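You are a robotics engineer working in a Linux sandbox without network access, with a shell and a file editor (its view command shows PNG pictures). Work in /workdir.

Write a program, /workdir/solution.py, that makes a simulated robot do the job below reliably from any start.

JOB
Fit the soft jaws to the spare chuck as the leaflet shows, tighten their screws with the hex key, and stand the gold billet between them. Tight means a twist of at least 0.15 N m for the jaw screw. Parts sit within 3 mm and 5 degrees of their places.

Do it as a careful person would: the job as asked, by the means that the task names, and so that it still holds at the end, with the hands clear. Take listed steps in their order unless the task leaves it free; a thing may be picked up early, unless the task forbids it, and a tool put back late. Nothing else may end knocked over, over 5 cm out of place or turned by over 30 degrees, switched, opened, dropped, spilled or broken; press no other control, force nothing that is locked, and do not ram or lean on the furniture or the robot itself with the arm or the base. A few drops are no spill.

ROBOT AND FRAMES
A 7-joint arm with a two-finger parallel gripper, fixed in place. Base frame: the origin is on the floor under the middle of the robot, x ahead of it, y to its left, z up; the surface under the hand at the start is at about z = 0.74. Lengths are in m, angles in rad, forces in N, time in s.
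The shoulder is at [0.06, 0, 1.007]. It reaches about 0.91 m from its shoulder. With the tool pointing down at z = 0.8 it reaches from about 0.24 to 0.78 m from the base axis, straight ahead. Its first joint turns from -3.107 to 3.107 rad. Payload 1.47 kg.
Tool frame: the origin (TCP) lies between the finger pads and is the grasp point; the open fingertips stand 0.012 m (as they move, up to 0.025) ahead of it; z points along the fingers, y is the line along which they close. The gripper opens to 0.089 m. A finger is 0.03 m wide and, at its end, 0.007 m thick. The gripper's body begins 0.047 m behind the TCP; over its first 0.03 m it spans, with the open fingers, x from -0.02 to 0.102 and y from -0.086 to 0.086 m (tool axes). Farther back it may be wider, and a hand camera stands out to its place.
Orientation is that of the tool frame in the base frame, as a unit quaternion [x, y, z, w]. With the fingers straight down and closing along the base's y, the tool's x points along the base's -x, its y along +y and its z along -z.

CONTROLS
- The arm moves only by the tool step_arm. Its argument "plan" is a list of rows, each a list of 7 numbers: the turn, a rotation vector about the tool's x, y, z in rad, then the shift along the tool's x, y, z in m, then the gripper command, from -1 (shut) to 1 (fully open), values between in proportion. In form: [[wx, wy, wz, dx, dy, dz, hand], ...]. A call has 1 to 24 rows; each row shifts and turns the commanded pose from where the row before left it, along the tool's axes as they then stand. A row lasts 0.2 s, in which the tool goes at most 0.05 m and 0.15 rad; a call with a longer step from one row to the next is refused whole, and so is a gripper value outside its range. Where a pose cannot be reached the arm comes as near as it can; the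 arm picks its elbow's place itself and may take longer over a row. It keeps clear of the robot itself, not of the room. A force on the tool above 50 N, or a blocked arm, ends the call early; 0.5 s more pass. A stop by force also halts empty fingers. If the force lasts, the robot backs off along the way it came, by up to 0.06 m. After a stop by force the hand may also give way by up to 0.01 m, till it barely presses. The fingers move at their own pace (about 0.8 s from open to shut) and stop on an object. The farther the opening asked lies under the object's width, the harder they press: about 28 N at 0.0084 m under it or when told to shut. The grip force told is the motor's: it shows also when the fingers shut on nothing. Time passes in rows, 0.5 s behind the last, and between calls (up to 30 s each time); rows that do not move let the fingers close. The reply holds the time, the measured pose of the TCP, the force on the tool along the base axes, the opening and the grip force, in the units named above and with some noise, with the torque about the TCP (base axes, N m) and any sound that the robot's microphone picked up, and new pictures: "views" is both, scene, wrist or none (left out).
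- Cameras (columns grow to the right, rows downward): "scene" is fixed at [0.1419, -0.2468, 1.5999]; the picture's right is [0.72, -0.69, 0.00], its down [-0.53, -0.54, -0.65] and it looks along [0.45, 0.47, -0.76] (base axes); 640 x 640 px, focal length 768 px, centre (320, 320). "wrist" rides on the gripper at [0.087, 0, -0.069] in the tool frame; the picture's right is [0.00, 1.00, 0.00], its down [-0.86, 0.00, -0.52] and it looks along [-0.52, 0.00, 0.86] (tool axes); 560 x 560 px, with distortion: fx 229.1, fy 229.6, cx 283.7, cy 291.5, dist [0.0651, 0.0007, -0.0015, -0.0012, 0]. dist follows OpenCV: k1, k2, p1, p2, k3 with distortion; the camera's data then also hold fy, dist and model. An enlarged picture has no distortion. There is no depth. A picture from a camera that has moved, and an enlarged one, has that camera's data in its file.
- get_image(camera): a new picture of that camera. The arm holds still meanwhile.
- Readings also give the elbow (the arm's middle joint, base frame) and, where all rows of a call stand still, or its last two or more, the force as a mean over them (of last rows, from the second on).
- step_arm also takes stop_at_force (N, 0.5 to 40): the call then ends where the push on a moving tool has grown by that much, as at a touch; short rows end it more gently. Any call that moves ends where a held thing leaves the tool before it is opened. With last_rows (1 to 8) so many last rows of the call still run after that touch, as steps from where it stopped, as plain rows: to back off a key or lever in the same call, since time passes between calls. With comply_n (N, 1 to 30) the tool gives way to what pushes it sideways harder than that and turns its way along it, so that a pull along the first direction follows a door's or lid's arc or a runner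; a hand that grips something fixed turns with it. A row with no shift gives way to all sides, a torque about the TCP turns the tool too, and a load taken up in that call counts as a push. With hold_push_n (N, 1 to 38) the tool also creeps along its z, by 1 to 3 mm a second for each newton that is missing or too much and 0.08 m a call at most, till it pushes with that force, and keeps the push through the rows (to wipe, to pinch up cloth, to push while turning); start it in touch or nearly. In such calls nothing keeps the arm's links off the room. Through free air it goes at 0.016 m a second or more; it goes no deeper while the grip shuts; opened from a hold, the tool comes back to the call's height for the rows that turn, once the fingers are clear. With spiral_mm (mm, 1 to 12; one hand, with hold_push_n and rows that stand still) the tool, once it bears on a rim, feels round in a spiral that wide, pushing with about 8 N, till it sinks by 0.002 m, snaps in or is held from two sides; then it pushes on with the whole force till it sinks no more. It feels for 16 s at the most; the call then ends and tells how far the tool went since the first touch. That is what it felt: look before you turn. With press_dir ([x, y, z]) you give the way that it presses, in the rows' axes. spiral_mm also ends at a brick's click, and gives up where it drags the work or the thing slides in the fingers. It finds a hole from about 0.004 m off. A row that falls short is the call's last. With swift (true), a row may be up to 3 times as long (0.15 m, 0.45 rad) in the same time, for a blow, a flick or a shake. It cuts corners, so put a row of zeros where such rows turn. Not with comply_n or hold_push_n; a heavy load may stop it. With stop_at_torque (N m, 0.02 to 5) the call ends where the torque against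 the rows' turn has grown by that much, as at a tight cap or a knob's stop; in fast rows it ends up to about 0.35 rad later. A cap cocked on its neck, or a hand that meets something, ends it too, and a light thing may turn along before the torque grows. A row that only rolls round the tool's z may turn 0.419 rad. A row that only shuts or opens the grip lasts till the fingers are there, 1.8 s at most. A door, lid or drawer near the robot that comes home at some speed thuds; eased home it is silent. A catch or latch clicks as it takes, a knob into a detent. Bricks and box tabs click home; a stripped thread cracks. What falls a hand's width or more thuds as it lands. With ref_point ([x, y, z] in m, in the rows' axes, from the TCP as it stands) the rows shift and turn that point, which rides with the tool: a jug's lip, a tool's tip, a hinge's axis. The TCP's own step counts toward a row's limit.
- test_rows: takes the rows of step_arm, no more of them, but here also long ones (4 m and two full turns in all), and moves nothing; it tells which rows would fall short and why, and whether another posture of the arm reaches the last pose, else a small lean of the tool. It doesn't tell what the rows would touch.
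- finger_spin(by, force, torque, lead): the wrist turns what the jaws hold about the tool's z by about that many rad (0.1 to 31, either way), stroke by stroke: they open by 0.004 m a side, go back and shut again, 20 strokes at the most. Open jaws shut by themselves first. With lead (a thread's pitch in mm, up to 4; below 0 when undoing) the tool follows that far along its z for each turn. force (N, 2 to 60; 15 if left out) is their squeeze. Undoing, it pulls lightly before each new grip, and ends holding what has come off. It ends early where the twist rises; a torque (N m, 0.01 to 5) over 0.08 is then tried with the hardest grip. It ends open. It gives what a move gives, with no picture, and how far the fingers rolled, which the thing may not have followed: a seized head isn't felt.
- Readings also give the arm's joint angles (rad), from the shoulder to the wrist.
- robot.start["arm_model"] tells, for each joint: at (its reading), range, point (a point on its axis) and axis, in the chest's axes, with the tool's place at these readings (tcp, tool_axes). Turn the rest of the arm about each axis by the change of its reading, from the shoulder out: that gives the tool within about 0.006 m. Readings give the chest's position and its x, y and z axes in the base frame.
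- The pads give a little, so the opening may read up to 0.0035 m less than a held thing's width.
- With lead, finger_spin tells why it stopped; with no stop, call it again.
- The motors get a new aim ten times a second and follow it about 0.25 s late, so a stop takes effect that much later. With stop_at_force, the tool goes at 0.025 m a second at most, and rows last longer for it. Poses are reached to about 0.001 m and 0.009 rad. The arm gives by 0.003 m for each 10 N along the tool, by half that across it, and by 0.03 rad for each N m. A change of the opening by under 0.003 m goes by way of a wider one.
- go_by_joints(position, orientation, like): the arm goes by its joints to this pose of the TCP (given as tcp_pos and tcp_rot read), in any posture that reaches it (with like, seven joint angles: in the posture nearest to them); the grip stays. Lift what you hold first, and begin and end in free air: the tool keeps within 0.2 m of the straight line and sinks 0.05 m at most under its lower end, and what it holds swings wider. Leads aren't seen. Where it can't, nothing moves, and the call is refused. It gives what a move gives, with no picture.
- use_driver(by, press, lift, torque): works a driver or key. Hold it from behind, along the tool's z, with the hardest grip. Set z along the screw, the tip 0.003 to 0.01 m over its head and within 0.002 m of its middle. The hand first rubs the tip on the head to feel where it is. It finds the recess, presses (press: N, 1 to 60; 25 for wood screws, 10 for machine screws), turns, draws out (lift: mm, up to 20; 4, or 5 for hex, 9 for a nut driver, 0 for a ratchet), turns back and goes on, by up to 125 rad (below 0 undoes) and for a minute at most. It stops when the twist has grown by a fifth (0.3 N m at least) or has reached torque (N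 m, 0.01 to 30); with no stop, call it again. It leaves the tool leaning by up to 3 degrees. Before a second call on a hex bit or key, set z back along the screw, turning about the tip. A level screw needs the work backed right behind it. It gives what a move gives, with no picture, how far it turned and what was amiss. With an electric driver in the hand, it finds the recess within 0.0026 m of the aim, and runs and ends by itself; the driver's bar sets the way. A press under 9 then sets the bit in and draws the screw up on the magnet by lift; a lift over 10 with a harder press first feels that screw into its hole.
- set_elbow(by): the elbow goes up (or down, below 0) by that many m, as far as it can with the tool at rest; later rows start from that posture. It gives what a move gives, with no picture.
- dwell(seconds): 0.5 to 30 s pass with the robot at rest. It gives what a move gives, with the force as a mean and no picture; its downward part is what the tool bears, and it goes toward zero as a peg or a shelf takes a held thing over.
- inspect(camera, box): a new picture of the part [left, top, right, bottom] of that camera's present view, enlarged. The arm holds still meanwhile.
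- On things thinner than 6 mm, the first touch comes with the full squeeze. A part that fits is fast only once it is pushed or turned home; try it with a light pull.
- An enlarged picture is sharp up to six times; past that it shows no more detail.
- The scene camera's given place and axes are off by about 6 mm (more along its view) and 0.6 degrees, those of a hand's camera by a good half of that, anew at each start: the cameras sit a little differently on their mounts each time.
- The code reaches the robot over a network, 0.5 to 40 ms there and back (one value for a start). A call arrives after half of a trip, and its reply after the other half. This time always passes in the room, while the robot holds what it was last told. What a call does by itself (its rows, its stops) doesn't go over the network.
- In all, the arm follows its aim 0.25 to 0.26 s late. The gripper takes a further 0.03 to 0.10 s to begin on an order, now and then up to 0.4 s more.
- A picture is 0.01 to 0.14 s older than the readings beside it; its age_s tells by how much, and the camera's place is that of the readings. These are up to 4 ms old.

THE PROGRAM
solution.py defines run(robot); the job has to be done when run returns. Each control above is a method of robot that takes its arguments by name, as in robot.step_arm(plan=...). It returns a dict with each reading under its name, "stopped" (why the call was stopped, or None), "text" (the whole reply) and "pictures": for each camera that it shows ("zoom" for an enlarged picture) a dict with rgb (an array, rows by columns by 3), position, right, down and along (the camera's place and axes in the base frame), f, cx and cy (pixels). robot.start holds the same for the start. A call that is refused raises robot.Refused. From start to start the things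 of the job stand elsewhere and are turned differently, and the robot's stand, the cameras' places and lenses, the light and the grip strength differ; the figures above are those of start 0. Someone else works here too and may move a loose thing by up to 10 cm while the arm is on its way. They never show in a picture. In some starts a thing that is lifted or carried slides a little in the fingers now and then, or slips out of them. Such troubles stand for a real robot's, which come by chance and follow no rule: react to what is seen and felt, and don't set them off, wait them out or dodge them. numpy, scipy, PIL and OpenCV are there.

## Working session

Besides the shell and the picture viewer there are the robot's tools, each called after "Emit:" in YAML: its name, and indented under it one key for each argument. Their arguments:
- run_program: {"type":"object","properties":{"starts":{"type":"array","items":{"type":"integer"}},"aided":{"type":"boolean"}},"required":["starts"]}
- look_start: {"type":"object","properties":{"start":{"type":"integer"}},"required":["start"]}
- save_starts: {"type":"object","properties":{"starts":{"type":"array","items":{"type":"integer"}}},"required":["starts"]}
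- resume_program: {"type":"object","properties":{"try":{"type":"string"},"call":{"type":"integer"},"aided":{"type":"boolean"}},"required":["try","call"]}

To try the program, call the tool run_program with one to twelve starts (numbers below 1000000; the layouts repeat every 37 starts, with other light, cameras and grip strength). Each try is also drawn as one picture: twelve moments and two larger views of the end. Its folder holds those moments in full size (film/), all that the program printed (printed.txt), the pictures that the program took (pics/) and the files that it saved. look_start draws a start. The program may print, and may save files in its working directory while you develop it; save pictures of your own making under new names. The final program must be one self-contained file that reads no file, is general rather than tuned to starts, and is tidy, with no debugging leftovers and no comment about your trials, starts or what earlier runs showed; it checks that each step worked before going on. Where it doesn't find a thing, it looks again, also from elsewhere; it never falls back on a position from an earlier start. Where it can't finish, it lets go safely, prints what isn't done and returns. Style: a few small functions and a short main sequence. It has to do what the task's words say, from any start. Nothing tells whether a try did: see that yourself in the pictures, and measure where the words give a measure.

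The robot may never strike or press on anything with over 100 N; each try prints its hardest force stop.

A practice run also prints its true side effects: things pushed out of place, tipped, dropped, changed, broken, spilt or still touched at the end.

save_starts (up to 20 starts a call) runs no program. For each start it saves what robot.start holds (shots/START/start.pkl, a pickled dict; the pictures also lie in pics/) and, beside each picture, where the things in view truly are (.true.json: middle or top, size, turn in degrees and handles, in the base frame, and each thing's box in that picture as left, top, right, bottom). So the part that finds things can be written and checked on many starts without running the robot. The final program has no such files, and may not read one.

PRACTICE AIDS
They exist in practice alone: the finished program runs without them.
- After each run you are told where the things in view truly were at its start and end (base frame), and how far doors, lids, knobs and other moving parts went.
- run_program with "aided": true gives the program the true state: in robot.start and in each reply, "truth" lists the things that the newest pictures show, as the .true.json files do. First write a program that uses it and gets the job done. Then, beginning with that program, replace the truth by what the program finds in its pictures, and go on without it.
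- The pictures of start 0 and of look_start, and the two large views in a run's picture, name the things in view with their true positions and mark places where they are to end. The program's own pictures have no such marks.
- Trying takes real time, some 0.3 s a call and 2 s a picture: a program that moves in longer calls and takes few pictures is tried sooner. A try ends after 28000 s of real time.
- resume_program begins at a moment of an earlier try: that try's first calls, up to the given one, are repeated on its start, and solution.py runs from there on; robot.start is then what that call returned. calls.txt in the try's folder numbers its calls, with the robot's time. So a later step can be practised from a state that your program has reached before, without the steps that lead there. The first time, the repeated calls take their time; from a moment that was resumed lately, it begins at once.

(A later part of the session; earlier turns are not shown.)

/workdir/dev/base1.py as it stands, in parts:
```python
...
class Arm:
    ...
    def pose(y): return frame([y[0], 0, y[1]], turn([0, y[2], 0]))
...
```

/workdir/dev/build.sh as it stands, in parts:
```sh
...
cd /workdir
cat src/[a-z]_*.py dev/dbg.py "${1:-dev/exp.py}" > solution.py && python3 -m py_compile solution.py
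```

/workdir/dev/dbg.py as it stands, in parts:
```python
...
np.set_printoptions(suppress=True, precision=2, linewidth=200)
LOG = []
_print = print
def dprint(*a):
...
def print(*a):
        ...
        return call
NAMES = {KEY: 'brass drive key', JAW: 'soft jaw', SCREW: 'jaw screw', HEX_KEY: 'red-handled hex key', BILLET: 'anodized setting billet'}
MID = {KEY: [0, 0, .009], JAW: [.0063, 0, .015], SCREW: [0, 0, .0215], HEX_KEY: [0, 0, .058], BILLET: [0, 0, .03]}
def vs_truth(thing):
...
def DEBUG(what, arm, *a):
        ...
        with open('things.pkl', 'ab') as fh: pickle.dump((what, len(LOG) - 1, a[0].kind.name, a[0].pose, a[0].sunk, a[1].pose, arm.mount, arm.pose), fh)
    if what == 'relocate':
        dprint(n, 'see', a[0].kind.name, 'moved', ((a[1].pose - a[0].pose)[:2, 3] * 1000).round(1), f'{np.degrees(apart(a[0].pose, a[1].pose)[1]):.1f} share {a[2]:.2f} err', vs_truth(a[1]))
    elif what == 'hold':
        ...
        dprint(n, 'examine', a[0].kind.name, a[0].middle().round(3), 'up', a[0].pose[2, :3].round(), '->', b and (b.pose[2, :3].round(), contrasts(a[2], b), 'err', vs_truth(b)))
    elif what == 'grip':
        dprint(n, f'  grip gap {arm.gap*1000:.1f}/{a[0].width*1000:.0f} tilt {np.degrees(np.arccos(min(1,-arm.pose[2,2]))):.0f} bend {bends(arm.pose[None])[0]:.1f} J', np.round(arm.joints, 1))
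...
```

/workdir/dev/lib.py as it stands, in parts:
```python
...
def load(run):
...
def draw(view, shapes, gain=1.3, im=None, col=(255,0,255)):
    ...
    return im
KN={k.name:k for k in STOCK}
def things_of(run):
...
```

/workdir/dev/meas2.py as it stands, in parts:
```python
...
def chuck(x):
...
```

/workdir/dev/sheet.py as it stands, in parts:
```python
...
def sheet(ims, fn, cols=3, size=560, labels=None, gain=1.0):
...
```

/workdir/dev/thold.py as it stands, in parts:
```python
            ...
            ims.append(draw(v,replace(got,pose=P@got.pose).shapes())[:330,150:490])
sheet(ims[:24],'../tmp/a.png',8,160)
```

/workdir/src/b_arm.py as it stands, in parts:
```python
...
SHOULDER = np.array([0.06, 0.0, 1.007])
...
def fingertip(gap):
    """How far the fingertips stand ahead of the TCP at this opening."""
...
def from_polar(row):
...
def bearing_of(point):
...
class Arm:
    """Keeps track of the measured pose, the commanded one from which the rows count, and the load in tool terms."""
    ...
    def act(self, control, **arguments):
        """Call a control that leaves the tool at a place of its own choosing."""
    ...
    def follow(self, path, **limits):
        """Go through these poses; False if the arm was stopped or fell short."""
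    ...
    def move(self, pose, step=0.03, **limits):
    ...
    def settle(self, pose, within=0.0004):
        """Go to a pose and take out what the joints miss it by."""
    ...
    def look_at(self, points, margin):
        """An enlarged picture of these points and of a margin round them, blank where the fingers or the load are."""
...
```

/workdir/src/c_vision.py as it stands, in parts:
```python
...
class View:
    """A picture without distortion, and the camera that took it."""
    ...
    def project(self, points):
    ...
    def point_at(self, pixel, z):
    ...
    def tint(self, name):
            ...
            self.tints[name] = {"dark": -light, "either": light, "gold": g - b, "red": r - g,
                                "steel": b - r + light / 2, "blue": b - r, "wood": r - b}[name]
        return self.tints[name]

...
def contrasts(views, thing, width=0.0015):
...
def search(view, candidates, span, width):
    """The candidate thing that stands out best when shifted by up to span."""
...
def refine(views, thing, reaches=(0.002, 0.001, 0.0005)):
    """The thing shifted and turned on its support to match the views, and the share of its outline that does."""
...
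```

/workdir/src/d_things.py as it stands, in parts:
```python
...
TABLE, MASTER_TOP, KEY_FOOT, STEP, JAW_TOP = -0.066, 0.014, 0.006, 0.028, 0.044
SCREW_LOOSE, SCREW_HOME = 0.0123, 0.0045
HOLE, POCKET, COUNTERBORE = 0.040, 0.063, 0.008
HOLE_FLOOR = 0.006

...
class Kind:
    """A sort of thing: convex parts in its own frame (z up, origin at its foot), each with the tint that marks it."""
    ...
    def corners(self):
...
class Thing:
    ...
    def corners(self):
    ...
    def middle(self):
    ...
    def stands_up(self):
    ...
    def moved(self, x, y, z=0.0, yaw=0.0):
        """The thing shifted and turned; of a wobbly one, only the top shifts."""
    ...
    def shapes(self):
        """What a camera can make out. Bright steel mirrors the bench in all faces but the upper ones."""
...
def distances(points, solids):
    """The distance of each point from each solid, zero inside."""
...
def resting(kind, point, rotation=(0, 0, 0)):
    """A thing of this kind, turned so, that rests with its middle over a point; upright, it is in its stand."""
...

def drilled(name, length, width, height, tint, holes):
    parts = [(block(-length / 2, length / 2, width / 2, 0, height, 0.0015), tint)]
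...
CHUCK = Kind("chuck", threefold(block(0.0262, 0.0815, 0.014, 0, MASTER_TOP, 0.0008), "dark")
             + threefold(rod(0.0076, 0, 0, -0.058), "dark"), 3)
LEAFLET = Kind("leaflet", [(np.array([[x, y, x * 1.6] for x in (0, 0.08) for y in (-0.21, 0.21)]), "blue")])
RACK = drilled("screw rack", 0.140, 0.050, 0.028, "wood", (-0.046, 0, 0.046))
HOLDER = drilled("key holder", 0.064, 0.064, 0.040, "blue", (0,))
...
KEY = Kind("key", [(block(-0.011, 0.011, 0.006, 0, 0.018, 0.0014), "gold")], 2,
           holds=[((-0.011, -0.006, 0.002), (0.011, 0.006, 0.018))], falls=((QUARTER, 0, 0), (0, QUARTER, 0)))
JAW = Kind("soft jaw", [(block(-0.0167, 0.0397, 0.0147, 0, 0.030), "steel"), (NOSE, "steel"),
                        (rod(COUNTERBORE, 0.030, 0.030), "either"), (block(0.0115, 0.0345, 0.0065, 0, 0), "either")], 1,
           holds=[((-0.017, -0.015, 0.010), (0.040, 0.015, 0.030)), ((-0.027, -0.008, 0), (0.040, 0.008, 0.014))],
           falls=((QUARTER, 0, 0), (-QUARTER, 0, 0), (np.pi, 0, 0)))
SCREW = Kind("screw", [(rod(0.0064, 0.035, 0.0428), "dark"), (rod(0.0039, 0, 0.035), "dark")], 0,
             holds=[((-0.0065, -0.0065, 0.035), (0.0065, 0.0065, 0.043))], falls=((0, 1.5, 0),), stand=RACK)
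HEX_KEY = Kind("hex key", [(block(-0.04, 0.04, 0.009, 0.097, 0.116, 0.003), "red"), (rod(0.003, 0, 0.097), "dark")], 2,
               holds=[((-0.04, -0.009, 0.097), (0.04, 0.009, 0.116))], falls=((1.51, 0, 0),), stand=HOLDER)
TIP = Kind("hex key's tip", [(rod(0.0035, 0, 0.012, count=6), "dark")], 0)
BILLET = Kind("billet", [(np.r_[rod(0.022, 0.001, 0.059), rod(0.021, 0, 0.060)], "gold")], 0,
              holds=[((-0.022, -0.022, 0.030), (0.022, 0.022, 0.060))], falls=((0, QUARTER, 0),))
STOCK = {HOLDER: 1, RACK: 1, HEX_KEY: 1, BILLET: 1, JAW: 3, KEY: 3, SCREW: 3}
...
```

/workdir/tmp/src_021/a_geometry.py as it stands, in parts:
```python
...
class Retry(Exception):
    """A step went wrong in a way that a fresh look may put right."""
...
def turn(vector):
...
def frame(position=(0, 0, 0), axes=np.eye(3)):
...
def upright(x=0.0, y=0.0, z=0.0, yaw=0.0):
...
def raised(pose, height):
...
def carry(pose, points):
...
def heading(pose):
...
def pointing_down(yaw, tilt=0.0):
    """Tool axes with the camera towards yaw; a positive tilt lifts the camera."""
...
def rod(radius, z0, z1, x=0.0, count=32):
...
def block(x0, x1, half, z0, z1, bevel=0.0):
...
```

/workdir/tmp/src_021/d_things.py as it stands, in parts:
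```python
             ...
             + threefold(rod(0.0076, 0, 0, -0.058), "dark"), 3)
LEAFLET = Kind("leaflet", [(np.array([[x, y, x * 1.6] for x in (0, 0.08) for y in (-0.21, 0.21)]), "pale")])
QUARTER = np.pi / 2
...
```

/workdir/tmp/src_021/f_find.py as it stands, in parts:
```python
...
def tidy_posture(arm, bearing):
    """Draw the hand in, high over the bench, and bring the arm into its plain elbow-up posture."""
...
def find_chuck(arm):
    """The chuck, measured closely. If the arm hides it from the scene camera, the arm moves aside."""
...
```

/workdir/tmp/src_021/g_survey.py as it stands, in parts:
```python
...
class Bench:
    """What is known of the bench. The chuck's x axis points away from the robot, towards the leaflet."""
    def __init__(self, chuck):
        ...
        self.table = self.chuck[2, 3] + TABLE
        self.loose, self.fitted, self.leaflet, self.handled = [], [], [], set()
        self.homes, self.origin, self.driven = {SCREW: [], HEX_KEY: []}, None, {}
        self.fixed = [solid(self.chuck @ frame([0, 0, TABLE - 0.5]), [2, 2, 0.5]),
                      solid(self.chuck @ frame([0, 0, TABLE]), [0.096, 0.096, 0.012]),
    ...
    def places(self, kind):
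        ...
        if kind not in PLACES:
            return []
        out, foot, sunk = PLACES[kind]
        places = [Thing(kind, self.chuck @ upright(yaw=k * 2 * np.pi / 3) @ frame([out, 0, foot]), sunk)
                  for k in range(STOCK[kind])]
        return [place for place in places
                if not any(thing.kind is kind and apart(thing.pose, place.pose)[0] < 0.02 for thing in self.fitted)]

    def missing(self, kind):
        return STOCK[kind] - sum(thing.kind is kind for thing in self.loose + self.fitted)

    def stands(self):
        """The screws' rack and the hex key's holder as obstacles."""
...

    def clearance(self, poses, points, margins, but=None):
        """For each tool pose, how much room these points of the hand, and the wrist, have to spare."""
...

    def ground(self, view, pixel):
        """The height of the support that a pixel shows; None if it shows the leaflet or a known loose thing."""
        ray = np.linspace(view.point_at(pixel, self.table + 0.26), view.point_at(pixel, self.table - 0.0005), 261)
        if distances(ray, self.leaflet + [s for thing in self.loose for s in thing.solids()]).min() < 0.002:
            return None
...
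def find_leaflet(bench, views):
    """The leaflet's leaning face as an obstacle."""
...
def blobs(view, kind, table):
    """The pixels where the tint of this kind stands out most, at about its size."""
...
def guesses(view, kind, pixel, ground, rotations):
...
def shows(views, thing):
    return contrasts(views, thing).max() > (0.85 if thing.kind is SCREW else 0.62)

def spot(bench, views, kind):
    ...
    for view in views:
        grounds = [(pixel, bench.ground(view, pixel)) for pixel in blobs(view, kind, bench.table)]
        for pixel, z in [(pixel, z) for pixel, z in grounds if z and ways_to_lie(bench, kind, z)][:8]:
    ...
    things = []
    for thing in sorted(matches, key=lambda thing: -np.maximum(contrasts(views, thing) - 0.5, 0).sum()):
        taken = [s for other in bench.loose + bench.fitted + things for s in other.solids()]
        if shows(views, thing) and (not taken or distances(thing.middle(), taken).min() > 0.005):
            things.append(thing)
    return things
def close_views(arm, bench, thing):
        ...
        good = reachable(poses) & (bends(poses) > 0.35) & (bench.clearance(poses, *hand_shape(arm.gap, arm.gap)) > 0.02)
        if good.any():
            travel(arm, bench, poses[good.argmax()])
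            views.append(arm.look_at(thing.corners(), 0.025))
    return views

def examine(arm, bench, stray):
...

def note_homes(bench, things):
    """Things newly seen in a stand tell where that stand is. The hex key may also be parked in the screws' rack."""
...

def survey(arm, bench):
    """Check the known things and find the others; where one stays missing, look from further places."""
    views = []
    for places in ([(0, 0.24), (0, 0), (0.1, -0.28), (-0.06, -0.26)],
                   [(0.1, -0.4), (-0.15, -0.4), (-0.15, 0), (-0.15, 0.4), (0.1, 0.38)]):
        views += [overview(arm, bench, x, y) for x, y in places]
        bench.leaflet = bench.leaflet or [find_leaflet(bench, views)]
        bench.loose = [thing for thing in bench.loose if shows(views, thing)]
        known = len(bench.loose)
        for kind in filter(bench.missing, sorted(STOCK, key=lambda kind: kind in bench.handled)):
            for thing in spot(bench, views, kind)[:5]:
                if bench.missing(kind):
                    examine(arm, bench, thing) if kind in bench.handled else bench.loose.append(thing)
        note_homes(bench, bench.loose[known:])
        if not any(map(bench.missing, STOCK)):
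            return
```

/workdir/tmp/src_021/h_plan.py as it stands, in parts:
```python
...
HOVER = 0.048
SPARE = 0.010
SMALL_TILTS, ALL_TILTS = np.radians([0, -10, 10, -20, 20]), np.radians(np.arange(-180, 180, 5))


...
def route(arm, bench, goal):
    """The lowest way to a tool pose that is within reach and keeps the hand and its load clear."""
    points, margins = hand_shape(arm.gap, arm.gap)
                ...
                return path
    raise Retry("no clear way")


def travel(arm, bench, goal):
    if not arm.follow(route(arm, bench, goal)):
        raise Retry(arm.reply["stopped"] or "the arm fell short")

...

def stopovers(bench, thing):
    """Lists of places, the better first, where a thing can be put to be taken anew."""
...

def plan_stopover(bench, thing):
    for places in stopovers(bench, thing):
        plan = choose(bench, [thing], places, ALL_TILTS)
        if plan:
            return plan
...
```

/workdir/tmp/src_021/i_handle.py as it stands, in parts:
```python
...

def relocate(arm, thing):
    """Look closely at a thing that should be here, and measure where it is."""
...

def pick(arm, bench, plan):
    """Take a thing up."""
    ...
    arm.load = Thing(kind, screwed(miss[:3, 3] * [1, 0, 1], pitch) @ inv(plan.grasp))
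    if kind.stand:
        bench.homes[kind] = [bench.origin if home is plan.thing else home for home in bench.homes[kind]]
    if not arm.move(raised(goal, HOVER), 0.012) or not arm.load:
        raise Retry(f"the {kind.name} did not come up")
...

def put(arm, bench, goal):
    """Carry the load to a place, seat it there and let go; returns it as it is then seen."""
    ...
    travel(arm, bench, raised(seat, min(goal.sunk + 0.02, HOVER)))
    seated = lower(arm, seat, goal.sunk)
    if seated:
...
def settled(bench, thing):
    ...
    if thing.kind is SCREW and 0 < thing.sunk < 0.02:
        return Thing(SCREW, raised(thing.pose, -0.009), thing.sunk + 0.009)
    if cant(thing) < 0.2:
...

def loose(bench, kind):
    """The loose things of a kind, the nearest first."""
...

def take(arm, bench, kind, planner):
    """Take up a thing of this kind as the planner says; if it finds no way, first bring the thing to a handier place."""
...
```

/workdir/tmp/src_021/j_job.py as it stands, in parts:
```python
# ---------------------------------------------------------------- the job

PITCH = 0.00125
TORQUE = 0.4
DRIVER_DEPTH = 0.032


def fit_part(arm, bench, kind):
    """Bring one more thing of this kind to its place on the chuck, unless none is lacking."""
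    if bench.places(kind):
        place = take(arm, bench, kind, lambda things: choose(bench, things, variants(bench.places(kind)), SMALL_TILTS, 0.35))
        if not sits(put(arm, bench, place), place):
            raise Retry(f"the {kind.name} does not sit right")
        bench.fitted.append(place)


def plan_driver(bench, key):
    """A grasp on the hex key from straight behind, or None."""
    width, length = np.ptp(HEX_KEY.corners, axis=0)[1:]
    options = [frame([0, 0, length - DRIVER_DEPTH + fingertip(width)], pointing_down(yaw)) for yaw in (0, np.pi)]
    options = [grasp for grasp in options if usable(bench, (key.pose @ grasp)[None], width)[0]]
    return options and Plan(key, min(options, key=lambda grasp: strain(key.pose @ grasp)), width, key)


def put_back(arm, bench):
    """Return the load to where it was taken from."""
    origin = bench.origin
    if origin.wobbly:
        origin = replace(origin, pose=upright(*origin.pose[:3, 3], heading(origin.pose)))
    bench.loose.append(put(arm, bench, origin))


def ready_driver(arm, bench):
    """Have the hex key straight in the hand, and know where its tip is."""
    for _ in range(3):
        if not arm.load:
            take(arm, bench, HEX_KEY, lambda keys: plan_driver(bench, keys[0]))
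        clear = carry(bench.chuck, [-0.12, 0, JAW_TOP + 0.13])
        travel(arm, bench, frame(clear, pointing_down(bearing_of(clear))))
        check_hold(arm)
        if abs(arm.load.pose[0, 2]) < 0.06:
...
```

```bash
cd /workdir && python3 - <<'EOF'
def sub(f, a, b):
    s=open(f).read(); assert s.count(a)==1, (f,a,s.count(a)); open(f,'w').write(s.replace(a,b))
def between(f, a, b, new):
    s=open(f).read(); i=s.index(a); j=s.index(b,i) if b else len(s); open(f,'w').write(s[:i]+new+s[j:])
f='src/g_survey.py'
sub(f,'''        self.loose, self.fitted, self.leaflet, self.handled = [], [], [], set()
        self.homes, self.origin, self.driven = {SCREW: [], HEX_KEY: []}, None, {}
''','''        self.loose, self.fitted, self.tight, self.leaflet = [], [], [], []
        self.handled, self.origin, self.key_yaw = set(), None, None
''')
between(f,'    def stands(self):','    def clearance(','''    def nearest(self, kind):
        """The loose things of a kind, the nearest first."""
        things = [thing for thing in self.loose if thing.kind is kind]
        if not things:
            raise Retry(f"no loose {kind.name} is to be seen")
        return sorted(things, key=lambda thing: norm(thing.middle() - SHOULDER))

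    def holes(self, kind):
        """The floors of the holes in the stand of this kind."""
        return [carry(stand.pose, [x, 0, HOLE_FLOOR]) for stand in self.loose if stand.kind is kind for x in kind.holes]

    def stand_of(self, thing):
        """The stand in which a thing is, or None."""
        stands = [stand for stand in self.loose if stand.kind.holes and thing.sunk]
        return next((stand for stand in stands if distances(thing.pose[:3, 3], stand.solids()).min() == 0), None)

    def solids(self, but=None):
        things = [thing for thing in self.loose + self.fitted if thing is not but]
        return self.fixed + self.leaflet + [s for thing in things for s in thing.solids()]

    def rivals(self, kind):
        """The known loose things whose room a thing of this kind cannot share."""
        return [thing for thing in self.loose if bool(thing.kind.holes) == bool(kind.holes)]

''')
sub(f,'''    def ground(self, view, pixel):
        """The height of the support that a pixel shows; None if it shows the leaflet or a known loose thing."""''','''    def ground(self, view, pixel, kind):
        """The height of the support that a pixel shows; None if it shows the leaflet or a rival of this kind."""''')
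sub(f,'''[s for thing in self.loose for s in thing.solids()]).min() < 0.002''','''[s for thing in self.rivals(kind) for s in thing.solids()]).min() < 0.002''')
sub(f,'bench.ground(view, pixel))','bench.ground(view, pixel, kind))')
sub(f,'''bench.loose + bench.fitted + things for s''','''bench.rivals(kind) + bench.fitted + things for s''')
sub(f,'''        if good.any():
            travel(arm, bench, poses[good.argmax()])
            views.append(arm.look_at(thing.corners(), 0.025))
''','''        path = next(filter(len, (route(arm, bench, pose) for pose in poses[good])), [])
        if len(path) and arm.follow(path):
            views.append(arm.look_at(thing.corners(), 0.025))
''')
between(f,'def note_homes','def survey','')
between(f,'def survey',None,'''def survey(arm, bench):
    """Check the known things and find the others; where one stays missing, look from further places."""
    def wanted(kind):
        return bench.missing(kind) > bool(arm.load and arm.load.kind is kind)

    views = []
    for places in ([(0, 0.24), (0, 0), (0.1, -0.28), (-0.06, -0.26)],
                   [(0.1, -0.4), (-0.15, -0.4), (-0.15, 0), (-0.15, 0.4), (0.1, 0.38)]):
        views += [overview(arm, bench, x, y) for x, y in places]
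        bench.leaflet = bench.leaflet or [find_leaflet(bench, views)]
        bench.loose = [thing for thing in bench.loose if not thing.kind.holes and shows(views, thing)]
        for kind in filter(wanted, sorted(STOCK, key=lambda kind: kind in bench.handled)):
            for thing in spot(bench, views, kind)[:5]:
                if wanted(kind):
                    examine(arm, bench, thing) if kind in bench.handled else bench.loose.append(thing)
        if not any(map(wanted, STOCK)):
            return


''')
f='src/h_plan.py'
sub(f,'''"""The lowest way to a tool pose that is within reach and keeps the hand and its load clear."""''','''"""The lowest way to a tool pose that is within reach and keeps the hand and its load clear; empty if there is none."""''')
sub(f,'''    raise Retry("no clear way")


def travel(arm, bench, goal):
    if not arm.follow(route(arm, bench, goal)):
''','''    return []


def travel(arm, bench, goal):
    path = route(arm, bench, goal)
    if not len(path):
        raise Retry("there is no clear way")
    if not arm.follow(path):
''')
between(f,'def stopovers','def plan_stopover','''def slots(bench, kind):
    """Lists of places, the better first, in the empty holes that take a thing of this kind."""
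    def empty(stand):
        return [hole for hole in bench.holes(stand) if all(norm(hole - t.pose[:3, 3]) > 0.012 for t in bench.rivals(kind))]

    if kind is SCREW:
        yield variants([Thing(SCREW, raised(frame(hole), DROP_IN), RACK.height - HOLE_FLOOR - DROP_IN) for hole in empty(RACK)])
    if kind is HEX_KEY:
        for stand, yaws in ((HOLDER, [0]), (RACK, np.arange(0, 6.28, np.pi / 6)), (HOLDER, np.arange(0, 6.28, np.pi / 6))):
            yield [Thing(HEX_KEY, upright(*hole, (bench.key_yaw or 0) + yaw), stand.height - HOLE_FLOOR, stand is RACK)
                   for hole in empty(stand) for yaw in yaws]


def stopovers(bench, thing):
    """Lists of places, the better first, where a thing can be put to be taken anew."""
    kind, spot = thing.kind, free_spot(bench, thing)
    yaws = bearing_of(spot) + np.radians([45, -45, 135, -135, 75, -75, 105, -105, 15, -15, 165, -165])
    yield from slots(bench, kind)
    if not kind.stand:
        cants = [(0, 0, 0)] + [(0.4, 0, 0), (-0.4, 0, 0), (0, 0.4, 0), (0, -0.4, 0)] * (not thing.stands_up())
        yield [resting(kind, spot, cant).moved(0, 0, 0, yaw) for cant in cants for yaw in yaws]
    falls = [np.array(fall) * more for fall in kind.falls[:2] for more in (1, 1.25)]
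    yield [resting(kind, spot, fall).moved(0, 0, 0, yaw) for fall in falls for yaw in yaws if not thing.stands_up()]


''')
sub(f,'''        plan = choose(bench, [thing], places, ALL_TILTS)
''','''        plan = places and choose(bench, [thing], places, ALL_TILTS)
''')
sub(f,'SPARE = 0.010\n','SPARE = 0.010\nDROP_IN = 0.009\n')

f='src/i_handle.py'
between(f,'def relocate','def pick','''def relocate(arm, thing, span=0.008, least=0.45):
    """Look closely at a thing that should be here, and measure where it is."""
    view = arm.look_at(thing.corners(), span + 0.007)
    yaws = np.arange(-0.24, 0.25, 0.08) if thing.kind.turns else [0]
    found = search(view, [thing.moved(0, 0, 0, yaw) for yaw in yaws], span * (1 + thing.wobbly), 0.001)
    found, share = refine([view], found)
    DEBUG("relocate", arm, thing, found, share)
    if share < least:
        raise Retry(f"the {thing.kind.name} is not where it should be")
    return found


def feel_tip(arm, bench, key):
    """Measure how the hex key has slid and pitched in the fingers: stand it like this on a flat spot and look at its tip."""
    seat = key @ inv(arm.load.pose)
    travel(arm, bench, raised(seat, 0.022))
    if arm.move(raised(seat, -0.008), 0.005, stop_at_force=4) or not arm.load:
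        raise Retry("the hex key's tip met nothing")
    held = arm.pose @ arm.load.pose
    tip = relocate(arm, Thing(TIP, raised(held, key[2, 3] - held[2, 3])), 0.012).pose[:3, 3]
    axis = carry(held, np.mean(HEX_KEY.holds[0], 0)) - tip
    DEBUG("tip", arm, held, frame(tip, turn(np.cross(held[:3, 2], axis / norm(axis))) @ held[:3, :3]))
    arm.load = Thing(HEX_KEY, inv(arm.pose) @ frame(tip, turn(np.cross(held[:3, 2], axis / norm(axis))) @ held[:3, :3]))
    arm.move(raised(arm.aim, 0.022), 0.012)


def held(arm):
    """The load in tool terms, if it is still there."""
    if not arm.load:
        raise Retry("the hand has lost its load")
    return arm.load.pose


''')
sub(f,'''    if kind.stand:
        bench.homes[kind] = [bench.origin if home is plan.thing else home for home in bench.homes[kind]]
''','''    if kind is HEX_KEY and bench.key_yaw is None:
        bench.key_yaw = heading(bench.origin.pose)
''')
between(f,'def put(','    seated = lower','''def aim_at_hole(arm, bench, goal, stand):
    """Look at the stand from just above a place in it; returns the place as it then is."""
    travel(arm, bench, raised(goal.pose @ inv(held(arm)), HOVER))
    bench.loose.remove(stand)
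    found = relocate(arm, stand, least=0.6)
    bench.loose.append(found)
    goal = replace(goal, pose=frame(carry(found.pose @ inv(stand.pose), goal.pose[:3, 3]), goal.pose[:3, :3]))
    if goal.kind is HEX_KEY and held(arm)[2, 2] < -0.98:
        feel_tip(arm, bench, goal.pose @ frame([0, 0.015, goal.sunk]))
    return goal


def put(arm, bench, goal):
    """Carry the load to a place, seat it there and let go; returns it as it is then seen."""
    if bench.stand_of(goal):
        goal = aim_at_hole(arm, bench, goal, bench.stand_of(goal))
    seat = goal.pose @ inv(held(arm))
    travel(arm, bench, raised(seat, min(goal.sunk + 0.02, HOVER)))
''')
sub(f,'''raised(thing.pose, -0.009), thing.sunk + 0.009)''','''raised(thing.pose, -DROP_IN), thing.sunk + DROP_IN)''')
between(f,'def loose(','def take(','''def put_down(arm, bench):
    """Free the hand: put the load into a stand, or back where it came from."""
    for places in [*slots(bench, arm.load.kind), [bench.origin] * (not bench.origin.sunk)]:
        seats = {place: place.pose @ inv(arm.load.pose) for place in places}
        places = [place for place in places if strain(seats[place]) < np.inf and usable(bench, seats[place][None], arm.gap)[0]]
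        if places:
            bench.loose.append(put(arm, bench, min(places, key=lambda place: strain(seats[place]))))
            return
    raise Retry(f"there is no place to put the {arm.load.kind.name} down")


''')
s=open(f).read().replace('loose(bench, kind)','bench.nearest(kind)').replace('held = arm.pose @ arm.load.pose','was = arm.pose @ arm.load.pose')
i=s.index('def feel_tip'); j=s.index('def held')
s=s[:i]+s[i:j].replace('held[','was[').replace('(held,','(was,').replace('arm, held,','arm, was,').replace('key @ inv(arm.load.pose)','key @ inv(held(arm))')+s[j:]
open(f,'w').write(s)

open('src/j_job.py','w').write('''# ---------------------------------------------------------------- the job

TORQUE = 0.3
STROKE = 5.2
DRIVER_DEPTH = 0.032


def fit_part(arm, bench, kind):
    """Bring one more thing of this kind to its place on the chuck."""
    place = take(arm, bench, kind, lambda things: choose(bench, things, variants(bench.places(kind)), SMALL_TILTS, 0.35))
    if not sits(put(arm, bench, place), place):
        raise Retry(f"the {kind.name} does not sit right")
    bench.fitted.append(place)


def plan_driver(bench, key):
    """A grasp on the hex key from straight behind, or None."""
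    width, length = np.ptp(HEX_KEY.corners, axis=0)[1:]
    options = [frame([0, 0, length - DRIVER_DEPTH + fingertip(width)], pointing_down(yaw)) for yaw in (0, np.pi)]
    options = [grasp for grasp in options if usable(bench, (key.pose @ grasp)[None], width)[0]]
    return options and Plan(key, min(options, key=lambda grasp: strain(key.pose @ grasp)), width, key)


def wound_back(arm, point):
    """The hex key upright with its tip at a point, and the hand turned back for a stroke."""
    return upright(*point, heading(frame(axes=pointing_down(bearing_of(point) + STROKE / 2)) @ held(arm)))


def ready_driver(arm, bench):
    """Have the hex key straight and deep in the hand, and know where its tip is."""
    spot = carry(bench.chuck @ upright(yaw=2 * np.pi / 3), [0.066, 0, JAW_TOP])
    for _ in range(3):
        if not arm.load:
            take(arm, bench, HEX_KEY, lambda keys: plan_driver(bench, keys[0]))
        feel_tip(arm, bench, wound_back(arm, spot))
        depth = HEX_KEY.height + fingertip(arm.gap) - held(arm)[2, 3]
        if abs(held(arm)[0, 2]) < 0.08 and depth > DRIVER_DEPTH - 0.01:
            return
        put_down(arm, bench)
    raise Retry("the hex key does not stay straight in the hand")


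def twist_screw(arm, angle, step, torque):
    """Press on the hex key and turn it clockwise about its tip; True if the twist has grown by this torque."""
    count = round(angle / step)
    for first in range(0, count, 24):
        row = [*(-step * arm.aim[2, :3]).tolist(), 0, 0, 0, arm.hand]
        arm.act("step_arm", plan=[row] * min(count - first, 24), ref_point=held(arm)[:3, 3].tolist(),
                hold_push_n=6, stop_at_torque=torque)
        DEBUG("twist", arm)
        if arm.reply["stopped"]:
            return "torque" in arm.reply["stopped"]
    return False


def tighten(arm, bench, screw):
    """Run a screw down with the hex key, stroke by stroke, until it is home and tight."""
    head = carry(screw.pose, [0, 0, SCREW.height])
    for _ in range(12):
        ready_driver(arm, bench)
        seat = wound_back(arm, head) @ inv(held(arm))
        travel(arm, bench, raised(seat, 0.012))
        arm.settle(raised(seat, 0.004))
        arm.move(raised(arm.aim, -0.022), 0.002, stop_at_force=4)
        DEBUG("head", arm, head)
        tight = twist_screw(arm, STROKE, 0.11, TORQUE)
        sunk = arm.pose[2, 3] - seat[2, 3]
        arm.move(raised(arm.aim, 0.012 - sunk), 0.004)
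        if tight and sunk < SCREW_HOME - SCREW_LOOSE:
            bench.tight.append(screw)
            return
    raise Retry("a screw does not come tight")


def key_is_home(bench):
    return any(thing.kind is HEX_KEY and thing.sunk and not thing.wobbly for thing in bench.loose)


def stow_key(arm, bench):
    """Return the hex key to its holder, by way of the rack if the holder is too far for the hand as it holds the key."""
    if arm.load:
        put_down(arm, bench)
    if not key_is_home(bench):
        place = take(arm, bench, HEX_KEY, lambda keys: choose(bench, keys, next(slots(bench, HEX_KEY)), ALL_TILTS))
        bench.loose.append(put(arm, bench, place))


def withdraw(arm, bench):
    """Lift the hand clear of everything."""
    arm.move(raised(arm.aim, 0.03), 0.012)
    with suppress(Retry):
        travel(arm, bench, from_polar([heading(bench.chuck), 0.42, 1.1, 0, 0, 0]))
    tidy_posture(arm, heading(bench.chuck))


def to_do(bench):
    """What is still to be done, in its order: words, step and arguments."""
    steps = [(f"fit a {kind.name}", fit_part, kind) for kind in (KEY, JAW, SCREW) for _ in bench.places(kind)]
    steps += [("tighten a screw", tighten, thing) for thing in bench.fitted if thing.kind is SCREW and thing not in bench.tight]
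    steps += [("put the hex key back", stow_key)] * (not key_is_home(bench))
    return steps + [("stand the billet between the jaws", fit_part, BILLET)] * len(bench.places(BILLET))


def work(arm, bench):
    """Do the steps one by one; after a mishap, look over the bench anew and free the hand before going on."""
    mishaps, known = 0, False
    while to_do(bench) and mishaps < 8:
        try:
            if not known:
                withdraw(arm, bench)
                survey(arm, bench)
                if arm.load:
                    put_down(arm, bench)
                known = True
            else:
                _, step, *arguments = to_do(bench)[0]
                step(arm, bench, *arguments)
                mishaps = 0
        except Retry as mishap:
            print(f"{mishap}; looking again")
            mishaps, known = mishaps + 1, False


def run(robot):
    arm = Arm(robot)
    bench = Bench(find_chuck(arm))
    work(arm, bench)
    withdraw(arm, bench)
    print("Not done: " + ", ".join(words for words, *_ in to_do(bench)) if to_do(bench) else "Done.")
''')
f='dev/dbg.py'
sub(f,'''BILLET: 'anodized setting billet'}''','''BILLET: 'anodized setting billet', RACK: 'screw rack', HOLDER: 'key holder', TIP: 'red-handled hex key'}''')
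sub(f,'''BILLET: [0, 0, .03]}''','''BILLET: [0, 0, .03], RACK: [0, 0, .014], HOLDER: [0, 0, .02], TIP: [0, 0, .058]}''')
sub(f,'''    elif what == 'grip':''','''    elif what == 'tip':
        l = inv(arm.pose) @ a[1]; was = inv(arm.pose) @ a[0]
        dprint(n, '  tip', (l[:3, 3] * 1000).round(1), 'change', ((l - was)[:3, 3] * 1000).round(1), f'pitch {np.degrees(l[0, 2]):.1f} err', vs_truth(Thing(HEX_KEY, a[1])), 'screws', [(round(t['centre'][2] * 1000), t['yaw']) for t in LOG[-1]['truth'] or [] if t['name'] == 'jaw screw'])
    elif what in ('head', 'twist'):
        if what == 'head': HEAD[:] = a[0]
        if arm.load: dprint(n, '   ', what, (((arm.pose @ arm.load.pose)[:3, 3] - HEAD) * 1000).round(1), 'F', arm.reply['contact_force'], 'M', arm.reply['moment'], f'J3 {arm.joints[2]:.1f}')
    elif what == 'grip':''')
sub(f,'LOG = []\n','LOG = []; HEAD = np.zeros(3)\n')
sub(f,"    if what == 'relocate':\n","    if what == 'relocate' and a[0].kind is TIP and a[2] > 0.6: pass\n    elif what == 'relocate':\n")
sub('dev/lib.py','for k in STOCK}','for k in [*STOCK,TIP]}\nDEBUG=lambda *a:None')
EOF
cat > dev/tsurvey.py <<'EOF'
from lib import *
NAMES={'brass drive key':KEY,'soft jaw':JAW,'jaw screw':SCREW,'red-handled hex key':HEX_KEY,'anodized setting billet':BILLET,'screw rack':RACK,'key holder':HOLDER}
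for r in sys.argv[1:]:
    L=load(r); M,F=pickle.load(open(f'../runs/{r}/cal2.pkl','rb'))
    t=time.time()
    views=[View(l['pic'],M) for l in (L[7:10] if 'joints' in L[0] else L[6:9])]
    truth={(t['name'],tuple(t['centre'])):t for l in L for t in l['truth']}.values()
    b=Bench(Thing(CHUCK,F)); b.leaflet=[find_leaflet(b,views)]; line_=r+' '
    for kind,n in STOCK.items():
        f=spot(b,views,kind); T=[t for t in truth if NAMES.get(t['name']) is kind]
        b.loose+=f[:n]
        for i,th in enumerate(f):
            t_=min(T,key=lambda t:norm(th.middle()-t['centre'])); d=norm(th.middle()-t_['centre'])*1000
            dy=(np.degrees(heading(th.pose))-t_['yaw']+180/kind.turns)%(360/kind.turns)-180/kind.turns if kind.turns else 0
            if d>3 or abs(dy)>7 or kind.holes: line_+=f'{kind.name[:7] if not kind.holes else kind.name[-4:]}{i}({d:.1f},{dy:.0f},c{contrasts(views,th).max():.2f}) '
        if len(f)<n: line_+=f'{kind.name} N={len(f)} '
    pickle.dump((F,b.leaflet,[(th.kind.name,th.pose,th.sunk) for th in b.loose]),open(f'../tmp/layout{int(r.split("start")[1])%37}.pkl','wb'))
    print(line_,f'{time.time()-t:.0f}s',flush=True)
EOF
cd dev; ls ../runs/*/cal2.pkl | sed 's/...runs.//; s/.cal2.pkl//' | OMP_NUM_THREADS=1 xargs -n 19 -P 2 python3 tsurvey.py | cut -c10-
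```

```text
0 lder0(1.6,-1,c0.62) screw rack N=0 key2(3.6,-3,c0.96)  16s
18 lder0(0.8,0,c0.79) screw rack N=0  18s
23 lder0(0.7,-0,c0.69) screw rack N=0  14s
19 lder0(0.3,0,c0.79) rack0(1.6,0,c0.64)  14s
3 lder0(0.8,-0,c0.68) rack0(1.3,0,c0.72)  12s
21 lder0(1.0,0,c0.77) rack0(2.3,-0,c0.63) soft ja0(3.1,-1,c0.85)  12s
7 lder0(1.6,-0,c0.90) rack0(1.2,-0,c0.73)  19s
22 lder0(1.6,0,c0.65) screw rack N=0  18s
1 lder0(2.5,-0,c0.68) rack0(1.7,1,c0.65)  18s
24 lder0(1.3,-0,c0.69) screw rack N=0  18s
10 key holder N=0 rack0(0.6,1,c0.64)  16s
25 lder0(1.3,-0,c0.95) rack0(1.9,1,c0.65)  16s
11 lder0(0.8,-0,c0.77) screw rack N=0  17s
20 lder0(0.7,-0,c0.65) screw rack N=0  16s
26 lder0(1.3,-0,c0.79) rack0(0.7,1,c0.67)  19s
12 lder0(2.2,0,c0.76) screw rack N=0  20s
27 lder0(0.5,-0,c0.65) rack0(0.9,1,c0.69)  15s
13 lder0(0.4,-1,c0.73) screw rack N=0 key0(1.7,-7,c0.94)  16s
28 lder0(1.5,-0,c0.76) rack0(0.8,-0,c0.68) key1(4.0,-1,c0.85)  15s
14 key holder N=0 screw rack N=0 key1(0.9,-11,c0.92)  15s
29 key holder N=0 screw rack N=0  14s
2 lder0(0.9,0,c0.77) rack0(1.6,-0,c0.64)  15s
30 lder0(0.8,-0,c0.96) rack0(0.9,0,c0.69) hex key N=0  15s
4 lder0(1.0,1,c0.74) rack0(1.0,-1,c0.67)  14s
31 lder0(0.5,-0,c0.78) rack0(1.0,-0,c0.64) key2(1.9,-10,c0.92)  14s
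5 lder0(1.3,0,c0.81) rack0(1.4,1,c0.70)  13s
32 lder0(0.6,0,c0.77) rack0(1.3,-0,c0.71)  13s
6 lder0(3.6,-0,c0.80) screw rack N=0  13s
33 lder0(1.2,0,c0.76) rack0(1.5,-0,c0.66)  15s
8 lder0(1.4,0,c0.80) rack0(0.7,0,c0.68) key1(1.4,8,c0.93) key2(1.0,-9,c0.94)  14s
34 lder0(0.4,0,c0.71) rack0(1.0,-0,c0.69) soft ja0(3.2,1,c0.96)  17s
9 lder0(0.8,-1,c0.73) rack0(0.6,0,c0.68)  17s
15 lder0(0.7,-0,c0.95) screw rack N=0 screw2(375.8,0,c0.87)  14s
35 lder0(0.7,-0,c0.75) screw rack N=0 soft ja0(3.5,1,c0.93) soft ja2(3.3,-1,c0.90)  14s
36 key holder N=0 screw rack N=0  16s
16 lder0(1.0,-0,c0.69) rack0(0.2,1,c0.68) soft ja0(3.7,-0,c0.98)  18s
17 lder0(0.7,-0,c0.66) screw rack N=0 key0(0.6,-10,c0.92)  18s
```

```bash
cd /workdir && cat > dev/ed.py <<'EOF'
def sub(f, a, b):
    f='/workdir/'+f; s=open(f).read(); assert s.count(a)==1, (f,a,s.count(a)); open(f,'w').write(s.replace(a,b))
def between(f, a, b, new):
    f='/workdir/'+f; s=open(f).read(); i=s.index(a); j=s.index(b,i) if b else len(s); open(f,'w').write(s[:i]+new+s[j:])
EOF
cd dev && python3 - <<'EOF'
from ed import *
f='src/g_survey.py'
sub(f,'> (0.85 if thing.kind is SCREW else 0.62)','> (0.8 if thing.kind is SCREW else 0.45 if thing.kind.holes else 0.62)')
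sub(f,'contrasts(views, thing) - 0.5, 0)','contrasts(views, thing) - 0.4, 0)')
sub(f,'''        if shows(views, thing) and (not taken or distances(thing.middle(), taken).min() > 0.005):
''','''        free = not taken or distances(thing.middle(), taken).min() > 0.005
        if free and shows(views, thing) and (bench.stand_of(thing) or not thing.sunk):
''')
sub('dev/tsurvey.py',"if d>3 or abs(dy)>7 or kind.holes:","if d>4 or abs(dy)>11 or (kind.holes and contrasts(views,th).max()<0.57):")
EOF
ls ../runs/*/cal2.pkl | sed 's/...runs.//; s/.cal2.pkl//' | OMP_NUM_THREADS=1 xargs -n 19 -P 2 python3 tsurvey.py | cut -c10- | grep "(\|N="
```

```text
0 rack0(1.6,-0,c0.53)  13s
23 lder1(609.1,-2,c0.48) rack0(0.9,-2,c0.56)  13s
10 lder0(0.8,1,c0.53)  14s
11 lder1(581.8,40,c0.49) lder2(511.2,28,c0.48) rack0(1.4,-0,c0.49)  17s
13 lder1(551.9,-30,c0.50) lder2(484.0,-4,c0.45) rack0(0.8,0,c0.55)  15s
28 key1(4.0,-1,c0.85)  16s
14 lder0(6.3,-1,c0.55) rack0(1.6,-0,c0.57)  16s
30 lder1(577.6,-28,c0.47) lder2(661.7,-42,c0.45) hex key N=0  15s
6 lder1(650.7,30,c0.46)  22s
8 lder1(639.3,16,c0.47)  19s
34 lder1(739.3,41,c0.45)  23s
15 lder1(583.0,-1,c0.48) lder2(632.9,20,c0.46) rack0(1.1,1,c0.53)  23s
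17 lder1(624.8,-9,c0.48) lder2(714.4,11,c0.46) rack0(34.7,2,c0.47) screw N=2  20s
```

```bash
cd /workdir/dev && python3 - <<'EOF'
from ed import *
f='src/d_things.py'
between(f,'def drilled','NOSE = ','')
between(f,'RACK = drilled','QUARTER','''RACK = Kind("screw rack", [(block(-0.07, 0.07, 0.025, 0, 0.028, 0.0015), "wood")], 2, holes=(-0.046, 0, 0.046))
HOLDER = Kind("key holder", [(block(-0.032, 0.032, 0.032, 0, 0.040, 0.0015), "blue")], 4, holes=(0,))
''')
sub('dev/tsurvey.py',"max()<0.57","max()<0.7")
EOF
ls ../runs/*/cal2.pkl | sed 's/...runs.//; s/.cal2.pkl//' | OMP_NUM_THREADS=1 xargs -n 19 -P 2 python3 tsurvey.py | cut -c10- | grep "(\|N="
```

```text
0 lder0(9.5,0,c0.65) screw rack N=0 screw N=0  24s
18 lder0(5.9,-0,c0.75) screw rack N=0 screw N=0  25s
23 screw rack N=0 screw N=0  23s
19 rack0(0.2,0,c0.47)  23s
3 lder0(19.5,-0,c0.63) rack0(1.9,-0,c0.54)  18s
21 lder0(1.0,0,c0.69) rack0(1.1,-0,c0.49)  17s
22 lder0(1.6,0,c0.52) screw rack N=0 screw N=0  21s
7 rack0(1.0,-0,c0.55)  21s
24 lder0(1.3,0,c0.58) screw rack N=0 screw N=0  18s
1 lder0(12.2,-0,c0.67) rack0(0.3,2,c0.48)  19s
25 rack0(2.0,1,c0.47)  13s
10 lder0(26.4,1,c0.48) screw rack N=0 screw N=0  13s
20 lder0(24.4,-0,c0.51) rack0(0.7,1,c0.56)  13s
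11 lder1(581.8,40,c0.48) screw rack N=0 screw N=0  13s
26 rack0(272.9,-25,c0.47) screw N=0  12s
12 screw rack N=0 screw N=0  13s
27 lder0(0.8,-0,c0.56) rack0(0.8,1,c0.47)  10s
13 screw rack N=0 screw N=0  11s
28 lder0(6.5,0,c0.73) screw rack N=0 key1(4.0,-1,c0.85) screw N=0  12s
14 lder0(6.3,-1,c0.65) screw rack N=0 screw N=0  13s
29 lder0(23.9,-0,c0.56) screw rack N=0 screw N=0  11s
2 rack0(1.5,-0,c0.46)  11s
30 rack0(0.9,0,c0.54) hex key N=0  11s
4 lder0(0.9,1,c0.67) screw rack N=0 screw N=0  12s
31 screw rack N=0 screw N=0  14s
5 screw rack N=0 screw N=0  13s
32 rack0(1.4,0,c0.48) rack1(337.8,54,c0.46)  13s
6 lder1(650.7,30,c0.45) screw rack N=0 screw N=0  11s
33 rack0(2.1,-1,c0.46)  12s
8 screw rack N=0 screw N=0  11s
34 lder0(0.4,0,c0.62) rack0(1.3,0,c0.54) rack1(285.4,-22,c0.45)  11s
9 lder0(24.2,-1,c0.51) screw rack N=0 screw N=0  11s
35 lder0(0.7,-0,c0.67) screw rack N=0 screw N=0  11s
15 rack0(253.3,-18,c0.47) rack1(313.8,-18,c0.46) screw N=0  11s
36 lder0(21.2,-0,c0.56) rack0(1.1,-0,c0.48)  13s
16 lder0(9.9,0,c0.70) screw rack N=0 screw N=0  14s
17 screw rack N=0 screw N=0  11s
```

```bash
cd /workdir/dev && cat > t.py <<'EOF'
from lib import *
ims=[]
for r in ('017_start11','018_start17','019_start26','017_start10'):
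    L=load(r); M,F=pickle.load(open(f'../runs/{r}/cal2.pkl','rb'))
    l=(L[7:10] if 'joints' in L[0] else L[6:9])[2]; v=View(l['pic'],M)
    t=[t for t in l['truth'] if t['name']=='screw rack'][0]; h=[t for t in l['truth'] if t['name']=='key holder'][0]
    u,w=v.project((np.array(t['centre'])+h['centre'])/2).astype(int); u=np.clip(u,170,v.rgb.shape[1]-170); w=np.clip(w,170,v.rgb.shape[0]-170); box=(slice(w-170,w+170),slice(u-170,u+170))
    r_,g,b=np.log(v.rgb+12).transpose(2,0,1); li=(r_+g+b)/3
    ims.append(draw(v,Thing(RACK,upright(*t['centre'][:2],0.74,np.radians(t['yaw']))).shapes()+Thing(HOLDER,upright(*h['centre'][:2],0.74,np.radians(h['yaw']))).shapes())[box])
    for im in (r_-b, r_-g, r_-b+li/2):
        im=im[box]; ims.append(np.repeat(np.clip(128+(im-np.median(im))*300,0,255).astype(np.uint8)[...,None],3,2))
sheet(ims,'../tmp/a.png',4,320)
EOF
python3 t.py
```

```text
(no output)
```

View /workdir/tmp/a.png

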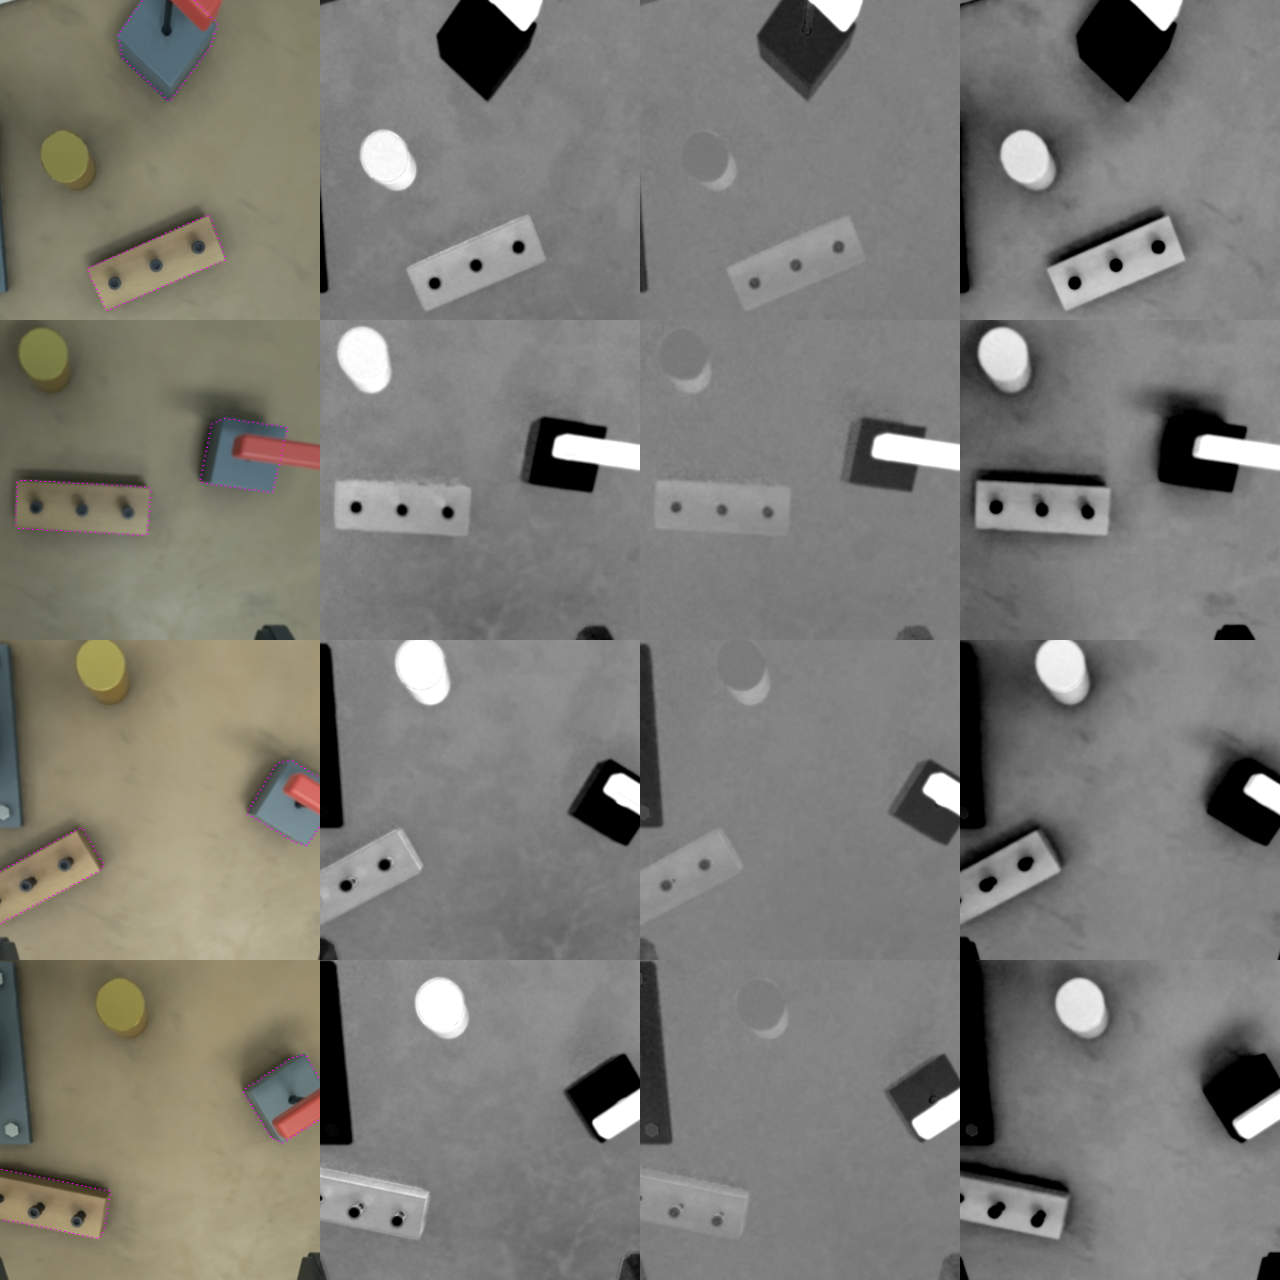

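```bash
cd /workdir/dev && python3 - <<'EOF'
from ed import *
f='src/d_things.py'
between(f,'RACK = Kind','QUARTER','''RACK = Kind("screw rack", [(block(-0.07, 0.07, 0.025, 0, 0.028, 0.0015), "wood")]
            + [(rod(0.0044, 0.028, 0.028, x), "either") for x in RACK_HOLES], 2, holes=RACK_HOLES)
HOLDER = Kind("key holder", [(block(-0.032, 0.032, 0.032, 0, 0.040, 0.0015), "blue"),
                             (rod(0.0044, 0.040, 0.040), "either")], 4, holes=(0,))
''')
sub(f,'HOLE_FLOOR = 0.006','HOLE_FLOOR, RACK_HOLES = 0.006, (-0.046, 0, 0.046)')
sub(f,'''0.21)]), "blue")])''','''0.21)]), "pale")])''')
sub('src/c_vision.py','''"blue": b - r, "wood": r - b}[name]''','''"pale": b - r,
                                "blue": np.maximum(b - r, -0.15), "wood": 2 * (2 * r - g - b)}[name]''')
sub('src/g_survey.py','0.45 if thing.kind.holes','0.55 if thing.kind.holes')
EOF
ls ../runs/*/cal2.pkl | sed 's/...runs.//; s/.cal2.pkl//' | OMP_NUM_THREADS=1 xargs -n 19 -P 2 python3 tsurvey.py | cut -c10- | grep "(\|N="
```

```text
0 rack0(1.9,0,c0.69)  30s
23 lder0(0.9,0,c0.67)  27s
3 lder0(0.9,-0,c0.66)  22s
21 lder0(1.1,-0,c0.70)  23s
24 key holder N=0 hex key N=0  16s
10 key holder N=0 hex key N=0  14s
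20 lder0(1.2,-0,c0.64) rack0(2.4,-3,c0.70)  15s
12 lder0(0.4,0,c0.70)  15s
13 lder0(0.3,0,c0.59)  12s
28 key1(4.0,-1,c0.85)  13s
14 lder0(0.4,-0,c0.59)  14s
29 lder0(0.8,-0,c0.63)  12s
30 hex key N=0  13s
4 lder0(1.5,0,c0.68)  13s
5 lder0(1.2,-0,c0.68)  13s
34 lder0(0.6,-0,c0.70)  14s
9 lder0(0.9,-1,c0.69)  14s
36 lder0(0.5,-0,c0.66)  12s
17 lder0(0.5,0,c0.63) rack0(42.3,2,c0.58) screw N=2  12s
```

```bash
cd /workdir/dev && cat > t.py <<'EOF'
from lib import *
for r,kind,name in (('018_start17',RACK,'screw rack'),('018_start24',HOLDER,'key holder'),('017_start10',HOLDER,'key holder')):
    L=load(r); M,F=pickle.load(open(f'../runs/{r}/cal2.pkl','rb'))
    ls=(L[7:10] if 'joints' in L[0] else L[6:9]); views=[View(l['pic'],M) for l in ls]
    t=[t for l in ls for t in l['truth'] if t['name']==name][0]
    th=Thing(kind,upright(*t['centre'][:2],0.74,np.radians(t['yaw']))); b=Bench(Thing(CHUCK,F)); b.leaflet=[find_leaflet(b,views)]
    print(r,contrasts(views,th),contrasts(views,refine(views[2:],th)[0]))
    v=views[2]
    for p in blobs(v,kind,b.table)[:4]:
        g=next(guesses(v,kind,p,b.table,[(0,0,0)])); g2=refine([v],g,(0.003,0.0015))[0]
        print('  ',((v.point_at(p,0.77)-t['centre'])*1000).round(),b.ground(v,p,kind),((g.middle()-t['centre'])*1000).round(),((g2.middle()-t['centre'])*1000).round(),contrasts([v],g2))
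EOF
python3 t.py
```

```text
018_start17 [0.   0.55 0.74] [0.   0.54 0.77]
   [  56. -226.   16.] 0.73960573302039 [  82. -194.   -0.] [  80. -194.   -0.] [0.19]
   [221. 232.  16.] 0.73960573302039 [229. 200.  -0.] [230. 200.  -0.] [0.11]
   [143.  41.  16.] 0.73960573302039 [130.  26.  -0.] [133.  28.  -0.] [0.18]
   [-45. 267.  16.] 0.73960573302039 [  2. 237.  -0.] [  3. 236.  -0.] [0.13]
018_start24 [0.   0.   0.46] [0.   0.   0.51]
   [ 5.  9. 10.] 0.7394910760155717 [-3.  0. -1.] [-2. -1. -1.] [0.52]
   [310.  41.  10.] 0.7515141529386486 [322.  45.  -1.] [323.  45.  -1.] [0.4]
   [309. -65.  10.] 0.7515141529386486 [322. -64.  -1.] [323. -62.  -1.] [0.38]
   [ 365. -259.   10.] None [ 391. -256.   -1.] [ 392. -253.   -1.] [0.06]
017_start10 [0.   0.   0.51] [0.   0.   0.52]
   [12.  6. 10.] 0.7401067272901047 [ 1. -1.  0.] [-1. -2.  0.] [0.53]
   [ 97. 301.  10.] 0.7521298042131817 [ 96. 313.   0.] [ 94. 313.   0.] [0.42]
   [-10. 301.  10.] 0.7521298042131817 [-14. 313.   0.] [-13. 313.   0.] [0.41]
   [189. 202.  10.] None [213. 223.   0.] [213. 226.   0.] [0.32]
```

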